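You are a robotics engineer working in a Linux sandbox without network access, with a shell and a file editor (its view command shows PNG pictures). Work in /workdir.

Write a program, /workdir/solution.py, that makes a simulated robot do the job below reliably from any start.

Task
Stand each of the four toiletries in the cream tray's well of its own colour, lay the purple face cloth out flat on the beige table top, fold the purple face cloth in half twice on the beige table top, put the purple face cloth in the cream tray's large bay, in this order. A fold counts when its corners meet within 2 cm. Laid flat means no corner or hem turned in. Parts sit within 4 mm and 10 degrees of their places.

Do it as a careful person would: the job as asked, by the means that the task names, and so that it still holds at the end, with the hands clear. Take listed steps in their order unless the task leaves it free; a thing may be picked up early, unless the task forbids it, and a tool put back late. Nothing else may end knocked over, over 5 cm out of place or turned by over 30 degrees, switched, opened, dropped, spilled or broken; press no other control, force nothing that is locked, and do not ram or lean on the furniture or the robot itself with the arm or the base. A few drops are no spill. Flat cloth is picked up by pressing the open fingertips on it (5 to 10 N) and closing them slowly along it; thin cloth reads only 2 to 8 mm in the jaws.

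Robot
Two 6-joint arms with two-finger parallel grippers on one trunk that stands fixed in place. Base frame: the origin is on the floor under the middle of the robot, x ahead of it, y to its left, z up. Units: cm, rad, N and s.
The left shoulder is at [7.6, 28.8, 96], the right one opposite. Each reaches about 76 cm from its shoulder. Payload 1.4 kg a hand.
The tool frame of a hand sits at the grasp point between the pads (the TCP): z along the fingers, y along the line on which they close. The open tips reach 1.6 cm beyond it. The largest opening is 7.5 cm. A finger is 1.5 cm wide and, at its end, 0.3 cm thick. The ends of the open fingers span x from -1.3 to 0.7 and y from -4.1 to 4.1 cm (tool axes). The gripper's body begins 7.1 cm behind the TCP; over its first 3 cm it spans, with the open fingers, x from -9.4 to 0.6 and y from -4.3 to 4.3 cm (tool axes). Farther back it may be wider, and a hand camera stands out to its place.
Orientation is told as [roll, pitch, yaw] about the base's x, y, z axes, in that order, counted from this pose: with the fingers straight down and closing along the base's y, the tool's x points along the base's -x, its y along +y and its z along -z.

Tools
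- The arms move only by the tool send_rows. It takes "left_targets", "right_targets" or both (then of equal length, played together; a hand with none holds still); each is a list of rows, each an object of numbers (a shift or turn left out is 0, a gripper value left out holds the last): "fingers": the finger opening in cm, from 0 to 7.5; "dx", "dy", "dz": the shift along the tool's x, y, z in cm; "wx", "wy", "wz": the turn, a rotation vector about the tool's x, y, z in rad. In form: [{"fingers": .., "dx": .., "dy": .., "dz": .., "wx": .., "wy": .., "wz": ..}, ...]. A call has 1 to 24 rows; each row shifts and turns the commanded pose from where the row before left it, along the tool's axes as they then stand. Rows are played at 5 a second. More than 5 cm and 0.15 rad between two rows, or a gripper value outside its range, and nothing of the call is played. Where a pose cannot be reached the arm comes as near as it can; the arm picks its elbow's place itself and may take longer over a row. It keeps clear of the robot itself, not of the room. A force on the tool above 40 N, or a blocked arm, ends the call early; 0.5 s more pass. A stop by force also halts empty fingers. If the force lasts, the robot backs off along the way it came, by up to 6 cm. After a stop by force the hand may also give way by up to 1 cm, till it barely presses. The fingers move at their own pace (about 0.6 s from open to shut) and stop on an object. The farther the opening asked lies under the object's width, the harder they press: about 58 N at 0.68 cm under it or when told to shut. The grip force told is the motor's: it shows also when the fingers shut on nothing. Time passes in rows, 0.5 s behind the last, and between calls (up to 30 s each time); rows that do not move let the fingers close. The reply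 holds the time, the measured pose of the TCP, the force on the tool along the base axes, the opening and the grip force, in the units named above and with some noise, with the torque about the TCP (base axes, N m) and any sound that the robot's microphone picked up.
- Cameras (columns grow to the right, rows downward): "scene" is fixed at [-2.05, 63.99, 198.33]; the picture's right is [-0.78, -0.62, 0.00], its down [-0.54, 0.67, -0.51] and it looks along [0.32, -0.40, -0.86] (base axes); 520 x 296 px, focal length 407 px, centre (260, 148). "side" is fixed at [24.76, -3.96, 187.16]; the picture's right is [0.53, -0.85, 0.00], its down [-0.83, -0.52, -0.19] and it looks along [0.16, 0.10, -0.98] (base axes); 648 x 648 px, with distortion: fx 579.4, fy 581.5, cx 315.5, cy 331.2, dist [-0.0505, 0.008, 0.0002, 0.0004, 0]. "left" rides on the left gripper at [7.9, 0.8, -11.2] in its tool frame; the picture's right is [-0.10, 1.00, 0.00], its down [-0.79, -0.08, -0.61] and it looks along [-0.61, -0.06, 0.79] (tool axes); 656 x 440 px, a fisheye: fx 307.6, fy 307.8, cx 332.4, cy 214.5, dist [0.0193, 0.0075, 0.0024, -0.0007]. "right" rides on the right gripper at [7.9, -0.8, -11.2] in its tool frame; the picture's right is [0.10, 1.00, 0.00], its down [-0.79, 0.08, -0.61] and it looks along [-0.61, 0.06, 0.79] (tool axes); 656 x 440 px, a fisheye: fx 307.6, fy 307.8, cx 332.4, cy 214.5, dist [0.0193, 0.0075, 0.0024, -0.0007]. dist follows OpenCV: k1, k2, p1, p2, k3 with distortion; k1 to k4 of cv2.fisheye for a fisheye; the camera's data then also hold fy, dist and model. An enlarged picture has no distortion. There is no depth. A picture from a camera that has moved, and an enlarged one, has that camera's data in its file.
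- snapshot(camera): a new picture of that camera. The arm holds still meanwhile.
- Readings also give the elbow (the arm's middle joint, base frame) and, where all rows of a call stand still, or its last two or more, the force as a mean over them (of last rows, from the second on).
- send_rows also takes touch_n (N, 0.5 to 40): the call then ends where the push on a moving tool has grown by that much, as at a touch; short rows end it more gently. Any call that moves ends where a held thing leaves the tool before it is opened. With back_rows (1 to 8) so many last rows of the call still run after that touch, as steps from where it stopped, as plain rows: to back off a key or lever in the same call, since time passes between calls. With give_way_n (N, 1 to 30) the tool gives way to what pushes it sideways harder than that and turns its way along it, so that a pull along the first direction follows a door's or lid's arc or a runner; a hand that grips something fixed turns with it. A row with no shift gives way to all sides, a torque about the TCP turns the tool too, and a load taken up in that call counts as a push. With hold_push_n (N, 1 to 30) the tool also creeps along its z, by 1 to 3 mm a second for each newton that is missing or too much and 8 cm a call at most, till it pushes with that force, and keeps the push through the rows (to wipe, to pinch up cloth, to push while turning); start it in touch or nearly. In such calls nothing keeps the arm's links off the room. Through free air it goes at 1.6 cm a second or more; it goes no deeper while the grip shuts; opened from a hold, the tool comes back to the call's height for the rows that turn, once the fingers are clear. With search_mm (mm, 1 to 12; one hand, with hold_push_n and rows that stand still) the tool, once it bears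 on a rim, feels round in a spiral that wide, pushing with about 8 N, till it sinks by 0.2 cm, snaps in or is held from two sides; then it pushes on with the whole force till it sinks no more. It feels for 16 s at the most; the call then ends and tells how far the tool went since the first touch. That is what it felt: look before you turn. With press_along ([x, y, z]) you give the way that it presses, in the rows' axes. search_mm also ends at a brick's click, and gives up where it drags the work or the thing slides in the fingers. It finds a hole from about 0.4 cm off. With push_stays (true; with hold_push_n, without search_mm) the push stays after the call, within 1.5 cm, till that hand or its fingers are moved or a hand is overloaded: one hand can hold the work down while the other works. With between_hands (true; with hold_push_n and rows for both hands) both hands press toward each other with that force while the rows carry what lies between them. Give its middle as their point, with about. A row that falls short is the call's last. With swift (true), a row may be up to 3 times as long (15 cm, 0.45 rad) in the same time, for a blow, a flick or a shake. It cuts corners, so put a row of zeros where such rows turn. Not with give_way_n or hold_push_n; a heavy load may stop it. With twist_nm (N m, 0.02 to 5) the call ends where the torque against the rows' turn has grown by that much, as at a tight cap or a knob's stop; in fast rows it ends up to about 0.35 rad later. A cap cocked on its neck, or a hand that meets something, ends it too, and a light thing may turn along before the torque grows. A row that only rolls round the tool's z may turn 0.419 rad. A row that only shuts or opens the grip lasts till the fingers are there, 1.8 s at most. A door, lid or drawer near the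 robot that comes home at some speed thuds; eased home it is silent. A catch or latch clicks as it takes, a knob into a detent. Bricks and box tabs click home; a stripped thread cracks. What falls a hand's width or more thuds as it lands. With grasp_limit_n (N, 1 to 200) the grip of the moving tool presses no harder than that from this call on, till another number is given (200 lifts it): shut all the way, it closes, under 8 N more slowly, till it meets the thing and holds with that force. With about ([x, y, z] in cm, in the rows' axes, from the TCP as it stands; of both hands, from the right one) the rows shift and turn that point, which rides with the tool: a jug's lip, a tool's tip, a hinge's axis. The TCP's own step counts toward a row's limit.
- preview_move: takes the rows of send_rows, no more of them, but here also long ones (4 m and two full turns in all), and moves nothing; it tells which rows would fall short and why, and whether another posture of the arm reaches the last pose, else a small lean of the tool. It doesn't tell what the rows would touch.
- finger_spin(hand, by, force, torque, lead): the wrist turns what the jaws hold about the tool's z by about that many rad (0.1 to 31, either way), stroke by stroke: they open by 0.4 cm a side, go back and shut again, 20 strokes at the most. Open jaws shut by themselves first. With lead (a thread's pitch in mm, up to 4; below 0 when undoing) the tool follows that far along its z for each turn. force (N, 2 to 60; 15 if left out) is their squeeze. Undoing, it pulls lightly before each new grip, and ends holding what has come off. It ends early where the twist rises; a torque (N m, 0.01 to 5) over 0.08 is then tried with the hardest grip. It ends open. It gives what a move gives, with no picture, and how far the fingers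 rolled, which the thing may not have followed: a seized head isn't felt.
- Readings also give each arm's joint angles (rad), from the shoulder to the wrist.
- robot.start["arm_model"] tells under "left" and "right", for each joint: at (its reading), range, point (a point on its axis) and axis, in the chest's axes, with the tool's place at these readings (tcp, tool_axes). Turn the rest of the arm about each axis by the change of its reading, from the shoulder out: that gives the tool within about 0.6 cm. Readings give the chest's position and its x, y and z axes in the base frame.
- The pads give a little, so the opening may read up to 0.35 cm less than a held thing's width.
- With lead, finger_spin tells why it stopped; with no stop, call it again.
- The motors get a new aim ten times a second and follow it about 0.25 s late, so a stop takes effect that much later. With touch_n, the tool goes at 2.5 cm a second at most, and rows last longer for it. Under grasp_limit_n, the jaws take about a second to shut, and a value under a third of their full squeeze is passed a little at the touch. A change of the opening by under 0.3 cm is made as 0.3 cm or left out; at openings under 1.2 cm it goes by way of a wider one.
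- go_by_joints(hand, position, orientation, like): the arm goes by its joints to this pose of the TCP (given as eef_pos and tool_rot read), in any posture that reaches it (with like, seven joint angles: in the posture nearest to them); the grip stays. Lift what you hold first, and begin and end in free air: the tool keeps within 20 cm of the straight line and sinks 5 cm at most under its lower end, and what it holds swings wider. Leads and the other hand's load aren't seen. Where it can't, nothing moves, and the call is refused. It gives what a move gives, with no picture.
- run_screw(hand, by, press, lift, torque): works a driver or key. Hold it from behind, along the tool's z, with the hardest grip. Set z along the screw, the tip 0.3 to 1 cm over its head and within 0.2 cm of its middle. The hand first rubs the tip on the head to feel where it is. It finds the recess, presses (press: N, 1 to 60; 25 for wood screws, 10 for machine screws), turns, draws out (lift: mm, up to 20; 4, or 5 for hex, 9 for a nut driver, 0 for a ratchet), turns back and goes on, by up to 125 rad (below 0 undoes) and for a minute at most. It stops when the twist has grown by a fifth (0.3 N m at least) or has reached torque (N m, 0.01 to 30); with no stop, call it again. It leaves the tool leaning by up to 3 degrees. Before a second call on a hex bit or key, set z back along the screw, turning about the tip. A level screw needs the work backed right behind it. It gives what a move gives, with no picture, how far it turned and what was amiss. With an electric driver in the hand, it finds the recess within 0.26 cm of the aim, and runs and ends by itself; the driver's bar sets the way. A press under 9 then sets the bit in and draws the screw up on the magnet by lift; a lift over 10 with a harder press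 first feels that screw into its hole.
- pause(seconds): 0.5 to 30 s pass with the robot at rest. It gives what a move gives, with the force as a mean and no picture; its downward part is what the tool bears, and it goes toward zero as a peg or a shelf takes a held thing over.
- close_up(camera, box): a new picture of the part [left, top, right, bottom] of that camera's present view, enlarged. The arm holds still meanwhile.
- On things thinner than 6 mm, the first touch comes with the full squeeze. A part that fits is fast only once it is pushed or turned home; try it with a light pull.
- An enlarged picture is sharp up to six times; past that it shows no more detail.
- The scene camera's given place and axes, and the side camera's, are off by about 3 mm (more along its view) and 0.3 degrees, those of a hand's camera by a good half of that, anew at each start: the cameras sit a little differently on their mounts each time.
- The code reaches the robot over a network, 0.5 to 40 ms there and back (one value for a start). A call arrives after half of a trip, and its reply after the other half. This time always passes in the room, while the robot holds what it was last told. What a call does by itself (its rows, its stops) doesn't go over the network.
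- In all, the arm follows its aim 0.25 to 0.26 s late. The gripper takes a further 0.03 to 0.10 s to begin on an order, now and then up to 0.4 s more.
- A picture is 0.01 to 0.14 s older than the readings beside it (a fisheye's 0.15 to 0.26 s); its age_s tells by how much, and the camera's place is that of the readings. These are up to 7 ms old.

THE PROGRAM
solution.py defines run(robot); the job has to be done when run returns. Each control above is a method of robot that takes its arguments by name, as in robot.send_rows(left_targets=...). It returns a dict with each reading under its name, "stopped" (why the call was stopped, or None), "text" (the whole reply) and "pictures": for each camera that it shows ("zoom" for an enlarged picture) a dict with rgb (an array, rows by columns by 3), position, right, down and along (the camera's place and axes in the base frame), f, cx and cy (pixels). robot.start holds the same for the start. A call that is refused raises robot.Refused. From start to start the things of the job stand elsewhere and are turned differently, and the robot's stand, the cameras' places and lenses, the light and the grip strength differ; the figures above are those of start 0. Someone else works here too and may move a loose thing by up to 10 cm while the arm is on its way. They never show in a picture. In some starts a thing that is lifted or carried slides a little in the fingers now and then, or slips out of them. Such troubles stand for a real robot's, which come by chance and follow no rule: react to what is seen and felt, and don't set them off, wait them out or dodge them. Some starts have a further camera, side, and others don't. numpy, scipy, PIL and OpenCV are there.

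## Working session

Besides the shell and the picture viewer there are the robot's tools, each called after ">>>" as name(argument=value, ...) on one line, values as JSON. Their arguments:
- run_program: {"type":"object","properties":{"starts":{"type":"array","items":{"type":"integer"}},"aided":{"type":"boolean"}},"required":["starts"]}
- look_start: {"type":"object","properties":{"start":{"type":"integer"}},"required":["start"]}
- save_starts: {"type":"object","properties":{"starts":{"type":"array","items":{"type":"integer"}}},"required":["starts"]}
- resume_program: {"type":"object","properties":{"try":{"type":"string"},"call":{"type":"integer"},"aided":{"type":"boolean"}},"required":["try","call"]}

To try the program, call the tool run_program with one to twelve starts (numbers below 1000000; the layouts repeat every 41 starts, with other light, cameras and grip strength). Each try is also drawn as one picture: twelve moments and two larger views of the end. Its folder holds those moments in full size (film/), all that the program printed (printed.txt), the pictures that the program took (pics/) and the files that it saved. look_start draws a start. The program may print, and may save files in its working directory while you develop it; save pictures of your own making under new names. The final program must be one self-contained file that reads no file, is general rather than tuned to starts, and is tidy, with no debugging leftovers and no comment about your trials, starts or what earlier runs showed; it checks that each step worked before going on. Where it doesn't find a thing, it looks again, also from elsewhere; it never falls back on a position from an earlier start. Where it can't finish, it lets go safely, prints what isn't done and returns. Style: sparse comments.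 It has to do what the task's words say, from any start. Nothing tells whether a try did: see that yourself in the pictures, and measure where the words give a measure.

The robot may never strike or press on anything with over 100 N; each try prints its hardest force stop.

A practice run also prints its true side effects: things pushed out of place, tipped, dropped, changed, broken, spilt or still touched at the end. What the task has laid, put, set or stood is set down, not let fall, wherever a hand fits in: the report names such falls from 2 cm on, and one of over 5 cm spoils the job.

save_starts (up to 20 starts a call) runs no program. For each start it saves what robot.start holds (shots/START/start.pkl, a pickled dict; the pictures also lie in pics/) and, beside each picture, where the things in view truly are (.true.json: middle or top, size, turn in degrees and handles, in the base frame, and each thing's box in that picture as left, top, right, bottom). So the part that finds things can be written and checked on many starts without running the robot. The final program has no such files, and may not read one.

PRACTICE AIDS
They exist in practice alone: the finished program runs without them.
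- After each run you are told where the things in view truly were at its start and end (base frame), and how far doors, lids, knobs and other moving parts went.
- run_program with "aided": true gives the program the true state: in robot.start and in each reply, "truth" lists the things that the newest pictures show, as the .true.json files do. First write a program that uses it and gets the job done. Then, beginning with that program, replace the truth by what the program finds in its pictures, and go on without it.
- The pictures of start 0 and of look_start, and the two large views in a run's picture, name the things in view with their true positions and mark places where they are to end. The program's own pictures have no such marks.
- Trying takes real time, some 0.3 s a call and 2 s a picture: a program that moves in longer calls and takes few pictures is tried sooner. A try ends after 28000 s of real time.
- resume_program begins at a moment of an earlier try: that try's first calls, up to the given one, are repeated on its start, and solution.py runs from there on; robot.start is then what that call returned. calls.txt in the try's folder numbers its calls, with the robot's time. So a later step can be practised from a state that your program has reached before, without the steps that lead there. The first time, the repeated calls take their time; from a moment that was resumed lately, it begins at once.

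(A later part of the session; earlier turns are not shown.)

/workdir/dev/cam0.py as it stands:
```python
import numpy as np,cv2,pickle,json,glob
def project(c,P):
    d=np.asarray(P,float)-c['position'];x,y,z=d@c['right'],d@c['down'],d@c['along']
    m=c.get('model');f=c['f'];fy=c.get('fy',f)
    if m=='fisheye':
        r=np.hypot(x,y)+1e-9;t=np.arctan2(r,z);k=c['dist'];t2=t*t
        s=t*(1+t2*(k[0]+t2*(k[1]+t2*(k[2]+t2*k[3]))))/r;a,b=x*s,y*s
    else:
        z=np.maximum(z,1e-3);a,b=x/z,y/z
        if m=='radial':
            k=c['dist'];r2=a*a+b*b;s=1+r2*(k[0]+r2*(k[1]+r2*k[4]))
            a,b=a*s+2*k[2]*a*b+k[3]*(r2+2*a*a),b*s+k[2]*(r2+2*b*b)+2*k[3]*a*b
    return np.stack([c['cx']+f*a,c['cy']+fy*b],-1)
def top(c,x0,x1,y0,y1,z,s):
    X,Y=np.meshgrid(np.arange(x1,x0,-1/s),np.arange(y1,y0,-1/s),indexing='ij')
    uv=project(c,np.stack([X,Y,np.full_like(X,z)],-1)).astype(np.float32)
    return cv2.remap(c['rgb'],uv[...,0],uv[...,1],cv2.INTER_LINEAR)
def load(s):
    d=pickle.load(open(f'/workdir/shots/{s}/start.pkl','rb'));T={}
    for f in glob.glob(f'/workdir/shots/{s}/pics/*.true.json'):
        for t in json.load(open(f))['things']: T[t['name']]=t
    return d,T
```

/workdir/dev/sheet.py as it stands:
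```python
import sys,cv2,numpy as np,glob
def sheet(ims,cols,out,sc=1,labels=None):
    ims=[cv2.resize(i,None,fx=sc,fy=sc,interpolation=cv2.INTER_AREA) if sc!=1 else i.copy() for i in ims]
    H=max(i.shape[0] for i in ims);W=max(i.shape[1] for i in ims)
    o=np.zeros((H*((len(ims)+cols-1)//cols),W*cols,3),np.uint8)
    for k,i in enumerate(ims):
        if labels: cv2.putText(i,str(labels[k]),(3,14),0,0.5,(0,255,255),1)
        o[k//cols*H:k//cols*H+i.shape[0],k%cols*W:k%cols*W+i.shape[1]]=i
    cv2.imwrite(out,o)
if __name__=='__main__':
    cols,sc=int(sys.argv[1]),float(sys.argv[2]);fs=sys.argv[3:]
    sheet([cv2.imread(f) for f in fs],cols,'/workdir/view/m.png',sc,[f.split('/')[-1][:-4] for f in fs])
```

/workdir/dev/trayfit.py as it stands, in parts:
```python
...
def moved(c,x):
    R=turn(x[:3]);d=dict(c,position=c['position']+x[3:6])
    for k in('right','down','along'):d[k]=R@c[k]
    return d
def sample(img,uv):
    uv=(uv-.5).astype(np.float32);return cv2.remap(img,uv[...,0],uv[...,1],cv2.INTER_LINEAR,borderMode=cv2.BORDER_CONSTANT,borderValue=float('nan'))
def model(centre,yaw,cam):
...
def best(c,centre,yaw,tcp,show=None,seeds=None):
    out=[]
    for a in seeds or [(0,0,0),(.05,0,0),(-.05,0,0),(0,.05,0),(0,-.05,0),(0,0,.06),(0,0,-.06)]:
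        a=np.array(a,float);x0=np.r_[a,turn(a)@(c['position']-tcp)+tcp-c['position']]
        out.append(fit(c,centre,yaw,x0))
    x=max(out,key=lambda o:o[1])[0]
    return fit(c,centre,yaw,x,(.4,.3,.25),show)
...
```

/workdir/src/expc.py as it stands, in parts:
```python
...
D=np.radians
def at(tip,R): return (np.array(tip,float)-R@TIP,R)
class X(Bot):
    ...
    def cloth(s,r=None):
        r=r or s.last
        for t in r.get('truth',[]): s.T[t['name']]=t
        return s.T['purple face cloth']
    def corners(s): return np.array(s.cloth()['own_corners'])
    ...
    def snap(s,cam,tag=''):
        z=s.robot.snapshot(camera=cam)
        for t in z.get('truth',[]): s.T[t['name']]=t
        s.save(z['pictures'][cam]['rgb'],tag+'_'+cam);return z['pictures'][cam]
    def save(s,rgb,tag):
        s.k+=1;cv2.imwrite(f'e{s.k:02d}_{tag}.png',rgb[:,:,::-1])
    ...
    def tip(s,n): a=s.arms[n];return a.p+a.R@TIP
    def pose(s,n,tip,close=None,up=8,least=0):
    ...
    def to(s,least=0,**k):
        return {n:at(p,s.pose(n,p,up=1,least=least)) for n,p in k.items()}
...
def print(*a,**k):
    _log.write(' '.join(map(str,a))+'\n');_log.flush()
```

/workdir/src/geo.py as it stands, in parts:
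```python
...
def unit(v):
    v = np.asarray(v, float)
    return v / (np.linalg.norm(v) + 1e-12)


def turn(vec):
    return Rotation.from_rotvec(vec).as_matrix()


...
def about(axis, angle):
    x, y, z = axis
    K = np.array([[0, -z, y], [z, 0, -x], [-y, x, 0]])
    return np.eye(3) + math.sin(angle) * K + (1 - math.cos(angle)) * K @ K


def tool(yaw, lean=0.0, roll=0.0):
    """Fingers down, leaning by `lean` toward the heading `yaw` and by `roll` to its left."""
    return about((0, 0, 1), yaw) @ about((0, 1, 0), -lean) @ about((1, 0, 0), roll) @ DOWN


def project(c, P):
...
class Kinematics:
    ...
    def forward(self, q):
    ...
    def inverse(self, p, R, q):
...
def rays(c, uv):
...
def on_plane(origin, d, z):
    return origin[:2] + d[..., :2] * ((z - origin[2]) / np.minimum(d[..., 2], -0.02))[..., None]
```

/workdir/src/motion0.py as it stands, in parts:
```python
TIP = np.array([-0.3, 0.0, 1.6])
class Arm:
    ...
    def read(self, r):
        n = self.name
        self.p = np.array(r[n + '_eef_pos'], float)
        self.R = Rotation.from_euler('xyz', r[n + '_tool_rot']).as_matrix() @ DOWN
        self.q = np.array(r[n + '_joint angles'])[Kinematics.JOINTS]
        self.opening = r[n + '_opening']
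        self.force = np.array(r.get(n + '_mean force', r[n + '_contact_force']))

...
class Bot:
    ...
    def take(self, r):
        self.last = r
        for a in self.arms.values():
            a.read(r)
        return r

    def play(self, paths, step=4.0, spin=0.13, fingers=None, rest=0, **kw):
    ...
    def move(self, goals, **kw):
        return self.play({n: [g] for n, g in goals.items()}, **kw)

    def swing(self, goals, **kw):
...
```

View /workdir/view/m.png

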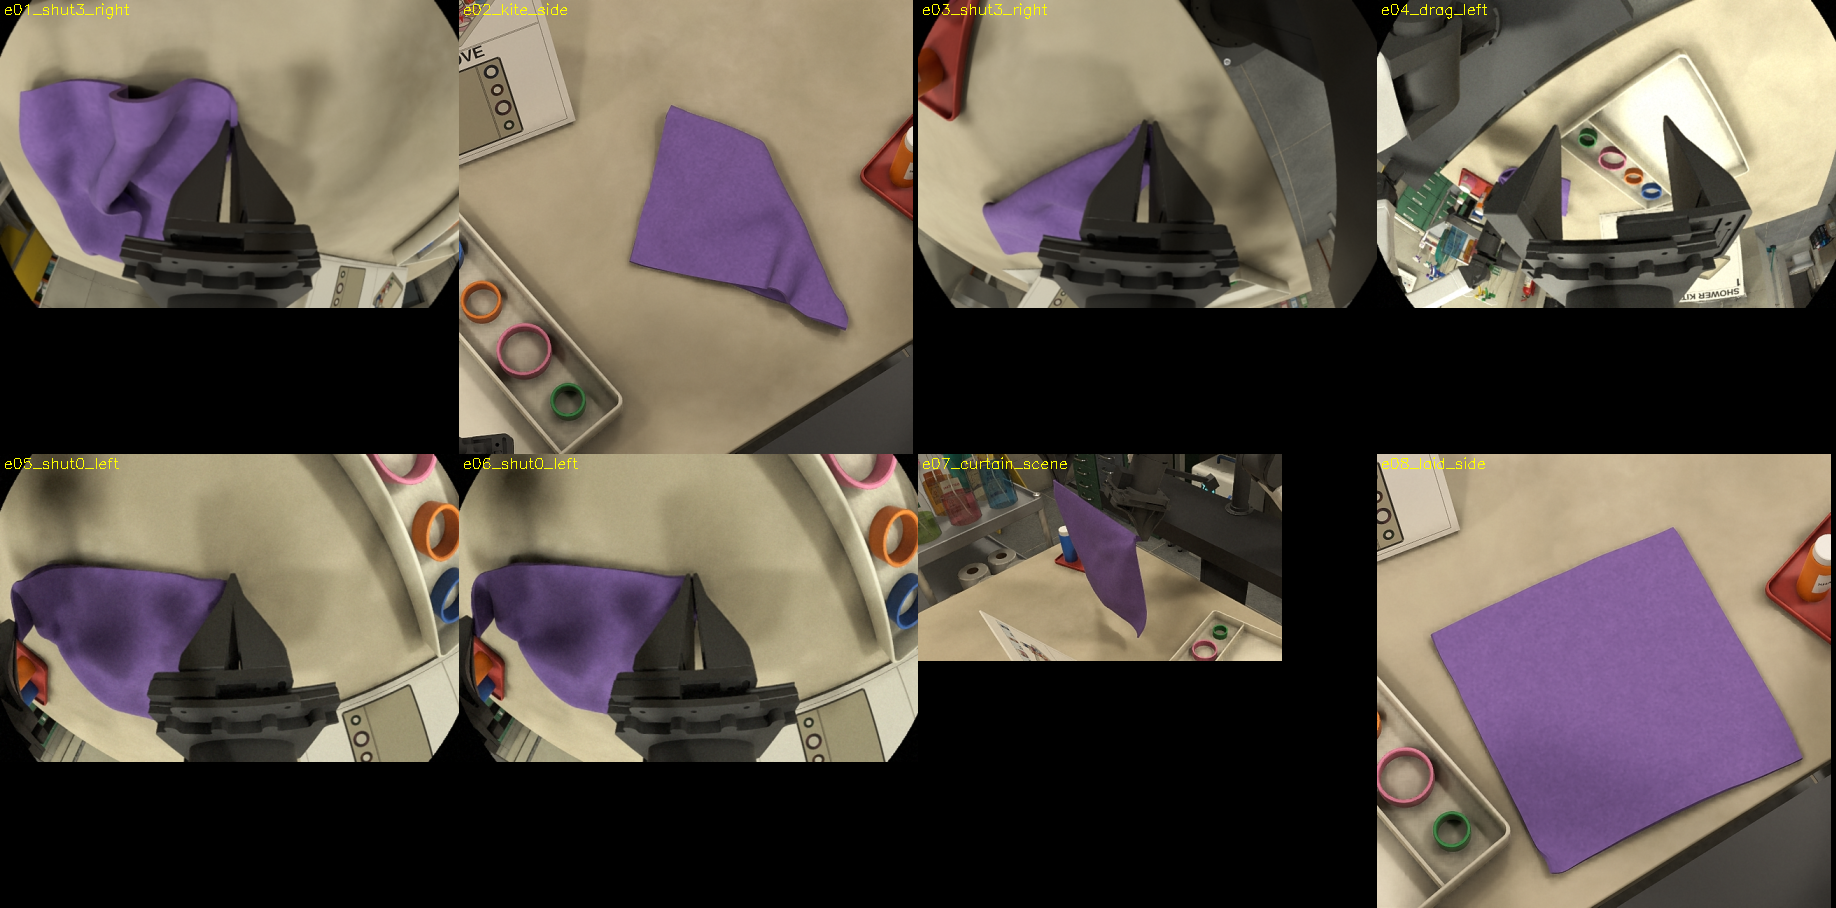

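```bash
cd /workdir && cat > src/exp7.py <<'E'
def run(robot):
    b=X(robot);L,R=b.arms['left'],b.arms['right']
    rng=np.random.default_rng(1)
    def trial(n,i,ang,inset,width,z,rows,roll=0):
        a=b.arms[n];b.snap(n,'x') if 'purple face cloth' not in b.T else 0
        c=b.corners();inw=unit((c.mean(0)-c[i])*[1,1,0]);p=c[i]+inw*inset
        close=math.atan2(inw[1],inw[0])+D(ang)
        Rt=b.pose(n,p,close,up=6)@about((1,0,0),D(roll))
        ok=b.swing({n:at([p[0],p[1],80],Rt)},fingers=width)
        ok&=b.play({n:[at([p[0],p[1],76],Rt),at([p[0],p[1],z],Rt)]},step=2,rest=1)
        t0=b.last['time_s'];z0=b.tip(n)[2];F=a.force[2]
        b.take(robot.send_rows(**{n+'_targets':[{'fingers':float(f)} for f in np.linspace(width,0,rows+1)[1:]]+[{}]}))
        t1=b.last['time_s'];o=a.opening;st=b.last['stopped']
        b.move({n:at([p[0],p[1],78],Rt)},step=2);o2=a.opening
        pic=robot.snapshot(camera=n);b.cloth(pic);c1=b.corners()[i]
        b.save(pic['pictures'][n]['rgb'][60:300,200:460],f'{ang}_{inset}_{width}_{z}')
        b.move({n:at([p[0],p[1],74.5],Rt)},step=2)
        b.take(robot.send_rows(**{n+'_targets':[{'fingers':width}]}))
        b.move({n:at([p[0],p[1],80],Rt)},step=3)
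        b.cloth(robot.snapshot(camera=n));c2=b.corners()
        print(n[0],i,'ang',ang,'in',inset,'w',width,'z',z,'rows',rows,'roll',roll,'|',int(ok),'lean %.0f ytilt %.0f'%(np.degrees(np.arccos(-Rt[2,2])),np.degrees(np.arcsin(Rt[2,1]))),'F %.0f z %.2f dt %.1f'%(F,z0,t1-t0),'open',o,o2,'cz %.1f'%c1[2],'shift',(c2[i]-c[i]).round(1),b.cloth()['lies_open'],st or '')
    b.snap('side')
    for n,i in (('left',1),('right',2)):
        b.swing(b.to(**{n:[*b.corners()[i][:2],90]}))
        for ang,inset,width,z,rows in ((45,2,3.5,72.3,2),(45,2,3.5,72.3,1),(45,3,3.5,72.3,1),(45,2,2.2,72.3,1),(45,3,3.5,73.5,1),(45,3,3.5,70.5,1),(45,1,3.5,72.3,1),(0,2.5,3.5,72.3,1),(0,1,3.5,72.3,1),(90,2,3.5,72.3,1),(90,1.5,5,72.3,1),(90,3,3.5,72.3,1)):
            if ang==45:
                c=b.corners();inw=c.mean(0)-c[i];ang=45 if abs(np.sin(math.atan2(inw[1],inw[0])+D(45)))>.7 else -45
            trial(n,i,ang,inset,width,z,rows)
        b.swing(b.to(**{n:[*b.corners()[i][:2],92]}))
        b.swing({n:(np.array([20,42 if n=='left' else -42,97.]),tool(0,D(10)))})
E
sed -i 's/        c=s.cloth()\n        print(tag/XX/' src/expc.py
cat src/geo.py src/motion0.py src/expc.py src/exp7.py > solution.py; python3 -c "import solution"; rm -f log.txt
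```

```text
(no output)
```

>>> resume_program(try="011_start10", call=50, aided=true)

```text
start 10: the program ran to its end; ended at 316 s after 224 calls; force stops 20, the hardest at 40 N; side effects: none; picture: runs/012_start10/film.png
truly, at the start (base frame, cm): cream shower kit tray middle [42.9, 34.6, 75.7], turned -81.0 degrees; shower gel bottle middle [38.7, -31.9, 79.8], turned -73.0 degrees; shampoo bottle middle [36.4, -24.3, 79.3], turned -73.0 degrees; hand cream jar middle [28.7, -26.6, 76.9], turned -73.0 degrees; deodorant stick middle [31.0, -34.3, 78.1], turned -73.0 degrees; purple face cloth middle [59.4, -23.6, 75.9], its own corners [[60.0, -22.0, 74.3], [72.5, -20.6, 74.3], [53.2, -33.4, 74.3], [46.2, -14.2, 74.4]], 40% lying open; beige table top top [59.5, 18.0, 74.0], turned -90.0 degrees; cream tray's large bay top [42.3, 38.9, 74.4], turned -81.0 degrees; red toiletry tray middle [33.7, -29.3, 74.6], turned -73.0 degrees
truly, at the end (base frame, cm): cream shower kit tray middle [42.8, 34.7, 75.7], turned -81.0 degrees; shower gel bottle middle [38.7, -31.9, 79.8], turned -73.0 degrees; shampoo bottle middle [36.4, -24.3, 79.3], turned -73.0 degrees; hand cream jar middle [28.7, -26.6, 76.9], turned -73.0 degrees; deodorant stick middle [31.0, -34.3, 78.1], turned -73.0 degrees; purple face cloth middle [47.0, 0.3, 74.3], its own corners [[32.5, 15.3, 74.9], [62.1, 13.5, 74.5], [62.1, -14.0, 74.6], [33.0, -14.2, 74.5]], 97% lying open; beige table top top [59.5, 18.0, 74.0], turned -90.0 degrees; cream tray's large bay top [42.2, 39.0, 74.4], turned -81.0 degrees; glass cleaner trigger middle [39.4, -58.6, 108.2], turned to -0.0 degrees (shut 0.0, open 20.0); glass cleaner spray middle [42.8, -59.0, 99.0],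 turned -6.0 degrees; red toiletry tray middle [33.7, -29.3, 74.6], turned -73.0 degrees; descaler spray middle [43.4, -68.5, 99.0], turned 13.0 degrees; descaler trigger middle [40.1, -69.2, 108.2], turned to -0.0 degrees (shut 0.0, open 20.0); sanitiser trigger middle [52.4, -57.8, 108.2], turned to -0.0 degrees (shut 0.0, open 20.0); sanitiser spray middle [55.8, -58.1, 99.0], turned -5.0 degrees; degreaser trigger middle [53.0, -67.6, 108.2], turned to -0.0 degrees (shut 0.0, open 20.0)
truly, parts that move: glass cleaner trigger turns from 0 (shut) to 20 (open) degrees: -0 at the start, -0 to -0 on the way, -0 at the end; sanitiser trigger turns from 0 (shut) to 20 (open) degrees: -0 at the start, -0 to -0 on the way, -0 at the end; degreaser trigger turns from 0 (shut) to 20 (open) degrees: -0 at the start, -0 to -0 on the way, -0 at the end; descaler trigger turns from 0 (shut) to 20 (open) degrees: -0 at the start, -0 to -0 on the way, -0 at the end
```

```bash
cd /workdir; ls runs | tail -2; cut -c1-200 runs/012*/log.txt | head -40; python3 dev/sheet.py 8 0.9 $(ls runs/012*/e*.png | grep -v side)
```

```text
011_start39
012_start10
l 1 ang 45 in 2 w 3.5 z 72.3 rows 2 roll 0 | 1 lean 5 ytilt 0 F 8 z 74.30 dt 1.6 open 0.18 0.14 cz 76.3 shift [0.3 1.1 0.1] 1.0 
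l 1 ang 45 in 2 w 3.5 z 72.3 rows 1 roll 0 | 1 lean 5 ytilt 0 F 7 z 74.38 dt 1.3 open 0.19 0.19 cz 75.9 shift [ 0.4  1.  -0.3] 0.99 
STOP stopped in row 4 (left hand): the force on the tool passed its limit at 40 N (the readings are from after the stop); the commanded pose is now the measured one []
STOP stopped in row 2 (left hand): the force on the tool passed its limit at 40 N (the readings are from after the stop); the commanded pose is now the measured one []
STOP stopped in row 3 (left hand): the force on the tool passed its limit at 40 N (the readings are from after the stop); the commanded pose is now the measured one []
STOP stopped in row 2 (left hand): the force on the tool passed its limit at 40 N (the readings are from after the stop); the commanded pose is now the measured one []
l 1 ang 45 in 3 w 3.5 z 72.3 rows 1 roll 0 | 0 lean 0 ytilt 0 F -2 z 76.92 dt 1.1 open 0.0 0.0 cz 74.6 shift [ 3.1 -1.3 -0.2] 0.99 
STOP stopped in row 4 (left hand): the force on the tool passed its limit at 40 N (the readings are from after the stop); the commanded pose is now the measured one []
l 1 ang 45 in 2 w 2.2 z 72.3 rows 1 roll 0 | 0 lean 10 ytilt 0 F 4 z 74.51 dt 1.2 open 0.0 0.0 cz 74.5 shift [ 0.4 -0.1 -0.2] 0.99 
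STOP stopped in row 4 (left hand): the force on the tool passed its limit at 40 N (the readings are from after the stop); the commanded pose is now the measured one []
l 1 ang 45 in 3 w 3.5 z 73.5 rows 1 roll 0 | 0 lean 10 ytilt 0 F 2 z 74.78 dt 1.1 open 0.26 0.26 cz 75.9 shift [-1.2  0.9 -0.1] 0.97 
STOP stopped in row 4 (left hand): the force on the tool passed its limit at 40 N (the readings are from after the stop); the commanded pose is now the measured one []
STOP stopped in row 2 (left hand): the force on the tool passed its limit at 40 N (the readings are from after the stop); the commanded pose is now the measured one []
STOP stopped in row 1 (left hand): the force on the tool passed its limit at 40 N (the readings are from after the stop); the commanded pose is now the measured one []
STOP stopped in row 2 (left hand): the force on the tool passed its limit at 40 N (the readings are from after the stop); the commanded pose is now the measured one []
l 1 ang 45 in 3 w 3.5 z 70.5 rows 1 roll 0 | 0 lean 5 ytilt 0 F -2 z 76.24 dt 1.1 open 0.0 0.0 cz 74.3 shift [ 0.3 -0.1  0. ] 0.98 
l 1 ang 45 in 1 w 3.5 z 72.3 rows 1 roll 0 | 1 lean 10 ytilt 0 F 5 z 73.73 dt 1.3 open 0.14 0.13 cz 76.1 shift [0.1 2.  0.1] 0.98 
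STOP stopped in row 4 (left hand): the force on the tool passed its limit at 40 N (the readings are from after the stop); the commanded pose is now the measured one []
STOP stopped in row 5 (left hand): the force on the tool passed its limit at 40 N (the readings are from after the stop); the commanded pose is now the measured one []
STOP stopped in row 2 (left hand): the force on the tool passed its limit at 40 N (the readings are from after the stop); the commanded pose is now the measured one []
STOP stopped in row 2 (left hand): the force on the tool passed its limit at 40 N (the readings are from after the stop); the commanded pose is now the measured one []
l 1 ang 0 in 2.5 w 3.5 z 72.3 rows 1 roll 0 | 0 lean 4 ytilt 1 F -2 z 75.49 dt 1.1 open 0.0 0.0 cz 74.4 shift [ 1.  -0.8  0. ] 0.98 
STOP stopped in row 3 (left hand): the force on the tool passed its limit at 40 N (the readings are from after the stop); the commanded pose is now the measured one []
STOP stopped in row 4 (left hand): the force on the tool passed its limit at 40 N (the readings are from after the stop); the commanded pose is now the measured one []
STOP stopped in row 2 (left hand): the force on the tool passed its limit at 40 N (the readings are from after the stop); the commanded pose is now the measured one []
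STOP stopped in row 2 (left hand): the force on the tool passed its limit at 40 N (the readings are from after the stop); the commanded pose is now the measured one []
l 1 ang 0 in 1 w 3.5 z 72.3 rows 1 roll 0 | 0 lean 9 ytilt 3 F -1 z 74.92 dt 1.2 open 0.0 0.0 cz 74.3 shift [ 1.3  0.5 -0.1] 0.98 
l 1 ang 90 in 2 w 3.5 z 72.3 rows 1 roll 0 | 1 lean 10 ytilt -8 F 6 z 74.72 dt 1.3 open 0.24 0.22 cz 74.3 shift [0.2 0.4 0.2] 0.96 
l 1 ang 90 in 1.5 w 5 z 72.3 rows 1 roll 0 | 1 lean 10 ytilt -8 F 2 z 73.48 dt 5.7 open 0.32 0.3 cz 75.1 shift [-0.6  2.4  0.2] 0.94 
STOP stopped in row 3 (left hand): the force on the tool passed its limit at 40 N (the readings are from after the stop); the commanded pose is now the measured one []
STOP stopped in row 2 (left hand): the force on the tool passed its limit at 40 N (the readings are from after the stop); the commanded pose is now the measured one []
l 1 ang 90 in 3 w 3.5 z 72.3 rows 1 roll 0 | 0 lean 5 ytilt -4 F 7 z 74.75 dt 1.1 open 0.0 0.0 cz 74.6 shift [ 0.5 -0.4  0. ] 0.95 
r 2 ang -45 in 2 w 3.5 z 72.3 rows 2 roll 0 | 1 lean 14 ytilt 3 F 8 z 74.34 dt 1.9 open 0.37 0.37 cz 75.2 shift [-0.1 -0.8  0. ] 0.97 
r 2 ang -45 in 2 w 3.5 z 72.3 rows 1 roll 0 | 1 lean 14 ytilt 3 F 5 z 74.37 dt 1.1 open 0.38 0.37 cz 76.0 shift [-0.4 -1.3  0. ] 0.98 
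r 2 ang -45 in 3 w 3.5 z 72.3 rows 1 roll 0 | 1 lean 13 ytilt 0 F 6 z 74.60 dt 5.7 open 0.54 0.34 cz 74.8 shift [-0.1 -0.9  0. ] 0.97 
r 2 ang -45 in 2 w 2.2 z 72.3 rows 1 roll 0 | 1 lean 13 ytilt 0 F 5 z 74.55 dt 1.5 open 0.0 0.0 cz 74.3 shift [ 0.5 -0.4  0. ] 0.98 
r 2 ang -45 in 3 w 3.5 z 73.5 rows 1 roll 0 | 1 lean 13 ytilt 0 F 3 z 74.57 dt 2.1 open 0.38 0.38 cz 75.8 shift [0.  0.2 0.4] 0.98 
r 2 ang -45 in 3 w 3.5 z 70.5 rows 1 roll 0 | 1 lean 13 ytilt 0 F 12 z 74.40 dt 2.2 open 0.37 0.35 cz 74.3 shift [ 0.  -1.1 -0.3] 0.97 
r 2 ang -45 in 1 w 3.5 z 72.3 rows 1 roll 0 | 1 lean 14 ytilt 0 F 5 z 74.41 dt 1.3 open 0.32 0.32 cz 75.2 shift [-0.3 -1.2  0.2] 0.98 
r 2 ang 0 in 2.5 w 3.5 z 72.3 rows 1 roll 0 | 1 lean 10 ytilt 0 F 4 z 74.48 dt 5.7 open 0.4 0.4 cz 75.1 shift [ 0.5 -1.  -0.1] 0.98 
```

```bash
cd /workdir && grep -v STOP runs/012*/log.txt | tail -4 | cut -c1-160; cat > /tmp/k.py <<'E'
import sys;sys.path[:0]=['dev'];exec(open('src/geo.py').read());exec(open('src/motion0.py').read())
from cam0 import load
s,T=load(10);a=Arm('left',s);k=a.kin
print(k.range.round(2).tolist());print(k.point.round(1).tolist(),k.tcp.round(1))
for r in (30,40,45,48,50,53,56,60,63):
    o=[]
    for lean in (0,5,10,15,20,25,30,35,40):
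        R=tool(0,np.radians(lean));p=np.array([6+r,30,74.])-R@TIP;q,m=k.inverse(p,R,a.q)
        if m<0:o.append('   -     ');continue
        pp,RR,P,A=k.forward(q);J=np.r_[np.cross(A,pp-P).T/100,A.T];G=np.linalg.inv(J.T)[:3]
        o.append('%.2f/%4.0f'%(q[2],np.linalg.norm(G[:,1:4],2)))
    print(r,*o)
E
python3 /tmp/k.py
```

```text
r 2 ang 0 in 1 w 3.5 z 72.3 rows 1 roll 0 | 1 lean 14 ytilt 0 F 5 z 74.46 dt 1.3 open 0.22 0.22 cz 75.4 shift [ 0.7 -1.2  0.1] 0.99 
r 2 ang 90 in 2 w 3.5 z 72.3 rows 1 roll 0 | 1 lean 6 ytilt 5 F 6 z 74.43 dt 1.1 open 0.0 0.0 cz 74.6 shift [1. 0. 0.] 0.99 
r 2 ang 90 in 1.5 w 5 z 72.3 rows 1 roll 0 | 1 lean 10 ytilt 9 F 5 z 74.67 dt 1.3 open 0.0 0.0 cz 74.6 shift [1.7 1.3 0. ] 0.98 
r 2 ang 90 in 3 w 3.5 z 72.3 rows 1 roll 0 | 1 lean 15 ytilt 13 F 5 z 74.76 dt 1.1 open 0.0 0.0 cz 74.6 shift [1.1 0.9 0. ] 0.97 
[[-2.58, 3.02], [-1.54, 2.06], [0.03, 3.05], [-1.54, 1.54], [0.03, 3.11], [-2.06, 2.06]]
[[6.0, 30.0, 91.9], [7.5, 28.7, 96.0], [12.6, 24.0, 121.5], [31.1, 7.2, 125.0], [34.2, 4.3, 117.8], [31.4, 6.8, 114.1]] [ 27.3   6.4 100.9]
30 2.03/   6 2.14/   6 2.24/   6 2.34/   6 2.44/   6 2.54/   7 2.63/   8 2.72/   8 2.81/  10
40 1.46/   8 1.61/   8 1.74/   7 1.86/   7 1.98/   6 2.09/   6 2.20/   6 2.30/   6 2.39/   6
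45 1.07/  12 1.26/  10 1.43/   8 1.58/   8 1.71/   7 1.84/   7 1.95/   6 2.06/   6 2.16/   6
48 0.71/  21 0.99/  13 1.20/  10 1.38/   9 1.53/   8 1.67/   7 1.79/   7 1.91/   6 2.01/   6
50    -      0.74/  19 1.02/  12 1.23/  10 1.40/   9 1.55/   8 1.68/   7 1.80/   7 1.91/   6
53    -         -      0.61/  26 0.94/  14 1.16/  11 1.34/   9 1.49/   8 1.63/   7 1.75/   7
56    -         -         -      0.40/  59 0.86/  16 1.10/  11 1.28/  10 1.44/   8 1.57/   8
60    -         -         -         -         -      0.56/  30 0.91/  14 1.12/  11 1.29/   9
63    -         -         -         -         -         -         -      0.79/  17 1.03/  12
```

View /workdir/view/m.png

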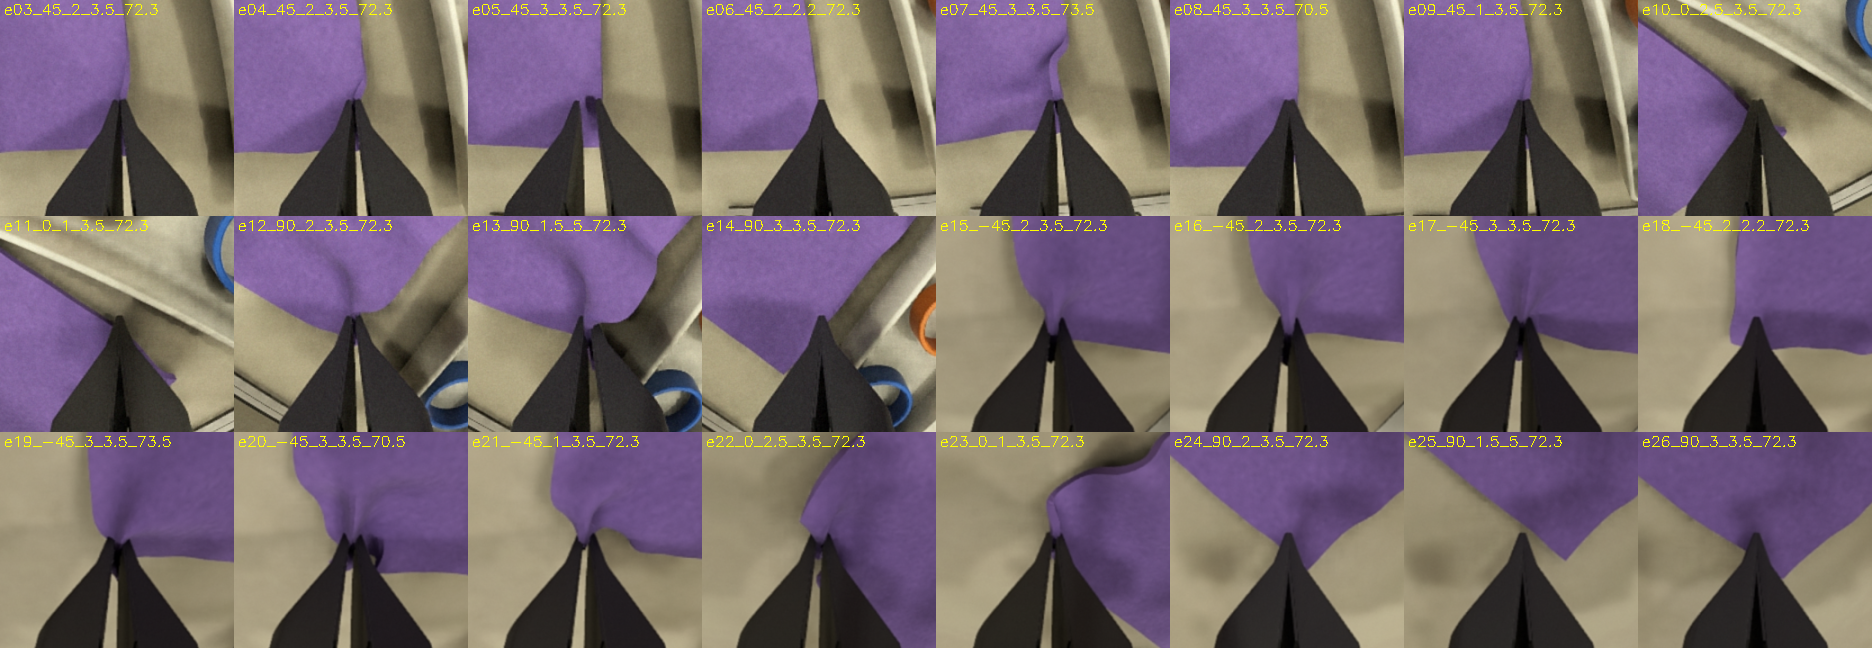

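```bash
cd /workdir
cat > dev/calib0.py <<'E'
import sys,glob;sys.path[:0]=['src','dev']
from trayfit import *
from multiprocessing import Pool
def job(f):
    L=pickle.load(open(f,'rb'));s=L['start'];T={t['name']:t for t in s['truth']};T.update(L.get('T',{}))
    tr=T['cream shower kit tray'];out=[]
    for e in L['log']:
        if e['kind'] not in('left','right'):continue
        c=e['pic']
        try:x,n,m=best(c,tr['centre'],np.radians(tr['yaw']),e['p'])
        except Exception as ex: continue
        if n<70:continue
        img=cv2.GaussianBlur(c['rgb'].astype(np.float32),(0,0),.7);cc=moved(c,x);o=np.arange(-.8,.8,.04);rg=.25;Ps=[];Ns=[];U=[]
        for P,N,w in model(tr['centre'],np.radians(tr['yaw']),cc['position']):
            if not len(P):continue
            Q=P[:,None]+N[:,None]*o[:,None];v=sample(img,project(cc,Q))
            ok=np.isfinite(v).all((1,2))&(np.nan_to_num(v).max(2).min(1)>45);v=np.nan_to_num(v)
            if w is None:
                g=np.log(v.mean(2)+5);k=8;resp=np.minimum(g-np.roll(g,k,1),g-np.roll(g,-k,1))*.5+(2*g-np.roll(g,k,1)-np.roll(g,-k,1))*.25;thr=.03
                resp=ndimage.gaussian_filter1d(resp,2,axis=1)
            else:
                g=v@np.array(w,np.float32);resp=-ndimage.gaussian_filter1d(g,1.5,axis=1,order=1);thr=3
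            resp[:,abs(o)>rg]=-9;i=resp.argmax(1);ok&=(resp.max(1)>thr)&(abs(o[i])<.15)
            Ps.append(P[ok]);Ns.append(N[ok]);U.append(project(cc,Q[np.arange(len(P)),i])[ok])
        P,N,U=map(np.concatenate,(Ps,Ns,U))
        out.append(dict(kind=e['kind'],p=e['p'],R=e['R'],q=e['q'],x=x,n=n,P=P,N=N,d=rays(c,U),o=c['position']))
    return f,dict(model=s['arm_model'],chest=s['chest position'],views=out,tray=tr)
if __name__=='__main__':
    r=dict(Pool(2).map(job,sorted(glob.glob('runs/00[57]*/log.pkl'))))
    pickle.dump(r,open('dev/calib0.pkl','wb'))
    for f,v in list(r.items())[2:5]:
        for e in v['views']:
            x=e['x'];dt=turn(x[:3])@(e['p']-e['o'])+e['o']+x[3:]-e['p']
            print(f[9:16],e['kind'][0],e['q'].round(1),'tool',np.degrees(e['R'].T@x[:3]).round(1),'dtcp',dt.round(1),e['n'])
E
time python3 dev/calib0.py
```

```text
start1/ l [-0.7 -0.2  2.   1.3  1.6 -0.7] tool [ 0.9 -1.9  0.4] dtcp [-0.1  0.  -0.4] 168
start1/ l [-0.7  0.5  1.2  1.4  1.6 -0.7] tool [ 0.5 -1.3  0.3] dtcp [ 0.  -0.4 -0.3] 140
start1/ l [-0.8  0.9  0.8  1.4  1.6 -0.2] tool [ 1.6 -0.2  0.3] dtcp [ 0.3 -0.  -0.2] 125
start1/ l [-0.5  0.4  1.5  1.3  1.6 -1.4] tool [ 0.9 -0.9  0.4] dtcp [ 0.2 -0.1  0.2] 148
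start1/ l [-1.   0.1  1.9  0.9  1.3 -1. ] tool [ 0.1 -1.9  0.1] dtcp [ 0.  -0.5 -0.4] 118
start1/ l [-0.6 -0.1  1.9  1.3  1.6 -0.6] tool [ 1.2 -1.7  0.3] dtcp [-0.1  0.1 -0.3] 177
start12 l [-0.7 -0.1  2.   1.3  1.6 -0.7] tool [ 2.9 -0.5  1.1] dtcp [ 0.5 -0.6 -0.4] 97
start12 l [-0.7  0.3  1.5  1.3  1.6 -0.7] tool [ 3.3 -0.5  1.3] dtcp [ 0.5 -0.4 -0.3] 138
start12 l [-0.7  0.6  1.3  1.2  1.6 -0.1] tool [2.7 1.  0.9] dtcp [ 0.4 -0.7 -0.2] 133
start12 l [-0.4  0.2  1.7  1.2  1.6 -1.3] tool [ 1.8 -1.9  0.8] dtcp [ 0.1 -0.6 -0.3] 141
start12 l [-1.  -0.1  2.1  0.9  1.3 -1. ] tool [ 3.4 -1.3  0.4] dtcp [ 0.8 -0.5 -0.4] 94
start12 l [-0.6 -0.1  1.9  1.3  1.6 -0.6] tool [ 3.  -0.4  1. ] dtcp [ 0.5 -0.6 -0.3] 115
start14 l [-0.7 -0.1  2.   1.3  1.6 -0.7] tool [-1.   0.   2.3] dtcp [-0.2  0.2 -0. ] 76
start14 l [0.1 0.1 1.7 1.3 1.6 0.1] tool [-1.1 -0.7  2.5] dtcp [ 0.2  0.2 -0. ] 145
start14 l [-0.1  0.4  1.7  1.1  1.6  0.5] tool [-0.4 -0.8  2.6] dtcp [-0.1  0.3 -0. ] 126
start14 l [ 0.4  0.4  1.5  1.3  1.6 -0.6] tool [-1.   0.3  2.6] dtcp [0.5 0.1 0.1] 151
start14 l [ 0.2 -0.4  2.4  0.8  1.6  0.2] tool [-1.4 -1.   2.5] dtcp [ 0.1 -0.   0. ] 118
start14 l [-0.3 -0.   1.9  1.2  1.2 -0.3] tool [-1.6 -0.1  2.8] dtcp [-0.1  0.1 -0.1] 145
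start14 l [-0.6 -0.1  1.9  1.3  1.6 -0.6] tool [-0.5  0.3  2.6] dtcp [ 0.2  0.3 -0.1] 77
start14 r [0.9 0.8 0.9 1.2 1.6 0. ] tool [ 2.3  3.3 -0.7] dtcp [ 0.3 -0.9 -0.3] 137
start14 l [0.7 0.4 1.3 1.4 1.6 0.6] tool [-0.5 -1.4  2.6] dtcp [0.1 0.3 0.2] 155
start14 l [0.5 0.6 1.3 1.  1.7 0.3] tool [-0.5 -0.3  2.4] dtcp [0.3 0.2 0.3] 94
real	1m35.139s
user	2m52.092s
sys	0m1.146s
```

```bash
cd /workdir && cat > dev/calib1.py <<'E'
import sys,pickle;exec(open('src/geo.py').read());exec(open('src/motion0.py').read())
R=pickle.load(open('dev/calib0.pkl','rb'))
def torque(k,q):
    p,Rt,P,A=k.forward(q)
    M=[(2,P[1]*.5+P[2]*.5,1.0),(3,P[2]*.5+P[3]*.5,1.0),(4,P[3]*.5+P[4]*.5,.4),(5,P[5],.4),(6,p+Rt@[-.5,0,-10],.7)]
    return np.array([sum(np.cross(c-P[j],[0,0,-9.8*m])@A[j]/100 for n,c,m in M if j<n) for j in range(6)])
def fit(v,arm,mode,sag=np.zeros(6),free=0):
    k=Kinematics(v['model'][arm],np.array(v['chest']));V=[e for e in v['views'] if e['kind']==arm and e['n']>90]
    if len(V)<3:return
    pre=[]
    for e in V:
        p,Rt,P,A=k.forward(e['q']);pre.append((P,A,torque(k,e['q'])))
    c=np.array(v['tray']['centre'])
    def res(x):
        r=[]
        for i,(e,(P,A,tau)) in enumerate(zip(V,pre)):
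            dq=x[:6]+sag*tau+(x[13+6*i:19+6*i] if free else 0)
            w=A.T@dq+e['R']@x[6:9];t=(np.cross(A,e['o']-P)*dq[:,None]).sum(0)+e['R']@x[9:12]
            Rz=about((0,0,1),x[12]);PP=(e['P']-c)@Rz.T+c
            r.append(((on_plane(e['o']+t,e['d']@turn(w).T,PP[:,2])-PP[:,:2])*(e['N']@Rz.T)[:,:2]).sum(1)[::2]/.1)
        pri=[x[:6]/(1e-5 if mode==0 else .04),x[6:9]/(.004 if mode==1 else .05),x[9:12]/(.2 if mode==1 else .8),[x[12]/.005]]
        if free:pri.append(x[13:]/free)
        return np.concatenate(r+pri)
    n=13+(6*len(V) if free else 0)
    r=least_squares(res,np.zeros(n),x_scale='jac');return r.x,np.sqrt(np.mean(r.fun[:-n]**2))*.1,len(V),[t for _,_,t in pre]
if __name__=='__main__':
  np.set_printoptions(suppress=True,linewidth=200)
  for f,v in R.items():
    o=[fit(v,'left',m) for m in (0,1,2)]+[fit(v,'left',1,free=.01)]
    if o[0] is None:continue
    x=o[3][0];print(f[9:16],o[0][2],[round(a[1],3) for a in o],'off',np.degrees(x[:6]).round(1),'mt',x[9:12].round(2),'sd',np.degrees(x[13:].reshape(-1,6).std(0)).round(2))
E
time python3 dev/calib1.py
```

```text
start4/ 7 [np.float64(0.178), np.float64(0.065), np.float64(0.065), np.float64(0.048)] off [-0.4  1.2 -1.4  0.9 -1.4  1.5] mt [ 0.03  0.17 -0.02] sd [0.17 0.09 0.1  0.26 0.14 0.21]
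start1/ 6 [np.float64(0.145), np.float64(0.085), np.float64(0.085), np.float64(0.054)] off [-0.5 -0.8  1.4 -1.  -1.6 -0.7] mt [ 0.02  0.11 -0.02] sd [0.35 0.25 0.38 0.41 0.13 0.36]
start12 6 [np.float64(0.36), np.float64(0.11), np.float64(0.108), np.float64(0.049)] off [ 0.1  1.1 -0.6  1.  -2.6 -0.7] mt [-0.06  0.03  0.03] sd [0.17 0.37 0.12 0.2  0.2  0.18]
start14 7 [np.float64(0.243), np.float64(0.078), np.float64(0.078), np.float64(0.049)] off [ 0.3 -0.5  0.2 -0.3  1.1 -2.4] mt [-0.01 -0.08  0.06] sd [0.35 0.23 0.18 0.1  0.3  0.31]
start17 6 [np.float64(0.394), np.float64(0.096), np.float64(0.094), np.float64(0.055)] off [ 1.2  0.9 -0.3  2.  -0.  -0.3] mt [-0.39  0.22 -0.11] sd [0.44 0.17 0.57 0.41 0.22 0.34]
start2/ 6 [np.float64(0.397), np.float64(0.072), np.float64(0.072), np.float64(0.051)] off [ 0.8 -1.   1.  -0.8  1.8 -0.2] mt [ 0.16 -0.15 -0.08] sd [0.21 0.17 0.29 0.11 0.26 0.33]
start28 7 [np.float64(0.284), np.float64(0.107), np.float64(0.107), np.float64(0.048)] off [-0.2 -1.5  0.9 -1.  -0.3  1. ] mt [ 0.3  -0.1  -0.05] sd [0.35 0.16 0.21 0.28 0.25 0.27]
start33 6 [np.float64(0.319), np.float64(0.082), np.float64(0.082), np.float64(0.053)] off [-1.  -0.5  0.5 -1.4 -2.2  1.9] mt [0.12 0.11 0.03] sd [0.24 0.1  0.19 0.15 0.25 0.22]
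start39 6 [np.float64(0.386), np.float64(0.119), np.float64(0.118), np.float64(0.053)] off [ 1.3  0.9 -0.7  2.1  1.3  3.4] mt [-0.14  0.03  0.04] sd [0.38 0.18 0.21 0.24 0.13 0.31]
start40 9 [np.float64(0.396), np.float64(0.138), np.float64(0.138), np.float64(0.054)] off [-0.3 -0.3  0.   0.6 -1.6 -3.8] mt [-0.1  -0.06  0.  ] sd [0.33 0.22 0.26 0.18 0.38 0.28]
start7/ 8 [np.float64(0.657), np.float64(0.281), np.float64(0.281), np.float64(0.049)] off [ 1.2  0.9 -1.1  2.7  1.2 -1.7] mt [-0.46  0.01  0.02] sd [0.48 0.27 0.18 0.23 0.24 0.39]
real	0m10.898s
user	0m16.485s
sys	0m0.096s
```

```bash
cd /workdir
cat > /tmp/v.py <<'E'
import sys,pickle;sys.path[:0]=['dev'];from sheet import sheet
ims=[]
for s in (1,14,27,33):
    L=pickle.load(open(f'runs/007_start{s}/log.pkl','rb'))
    V=[e for e in L['log'] if e['kind']=='right']
    ims+=[V[i]['pic']['rgb'][:,:,::-1] for i in (0,1,2)]
sheet(ims,3,'view/m.png',1)
E
python3 /tmp/v.py
```

```text
(no output)
```

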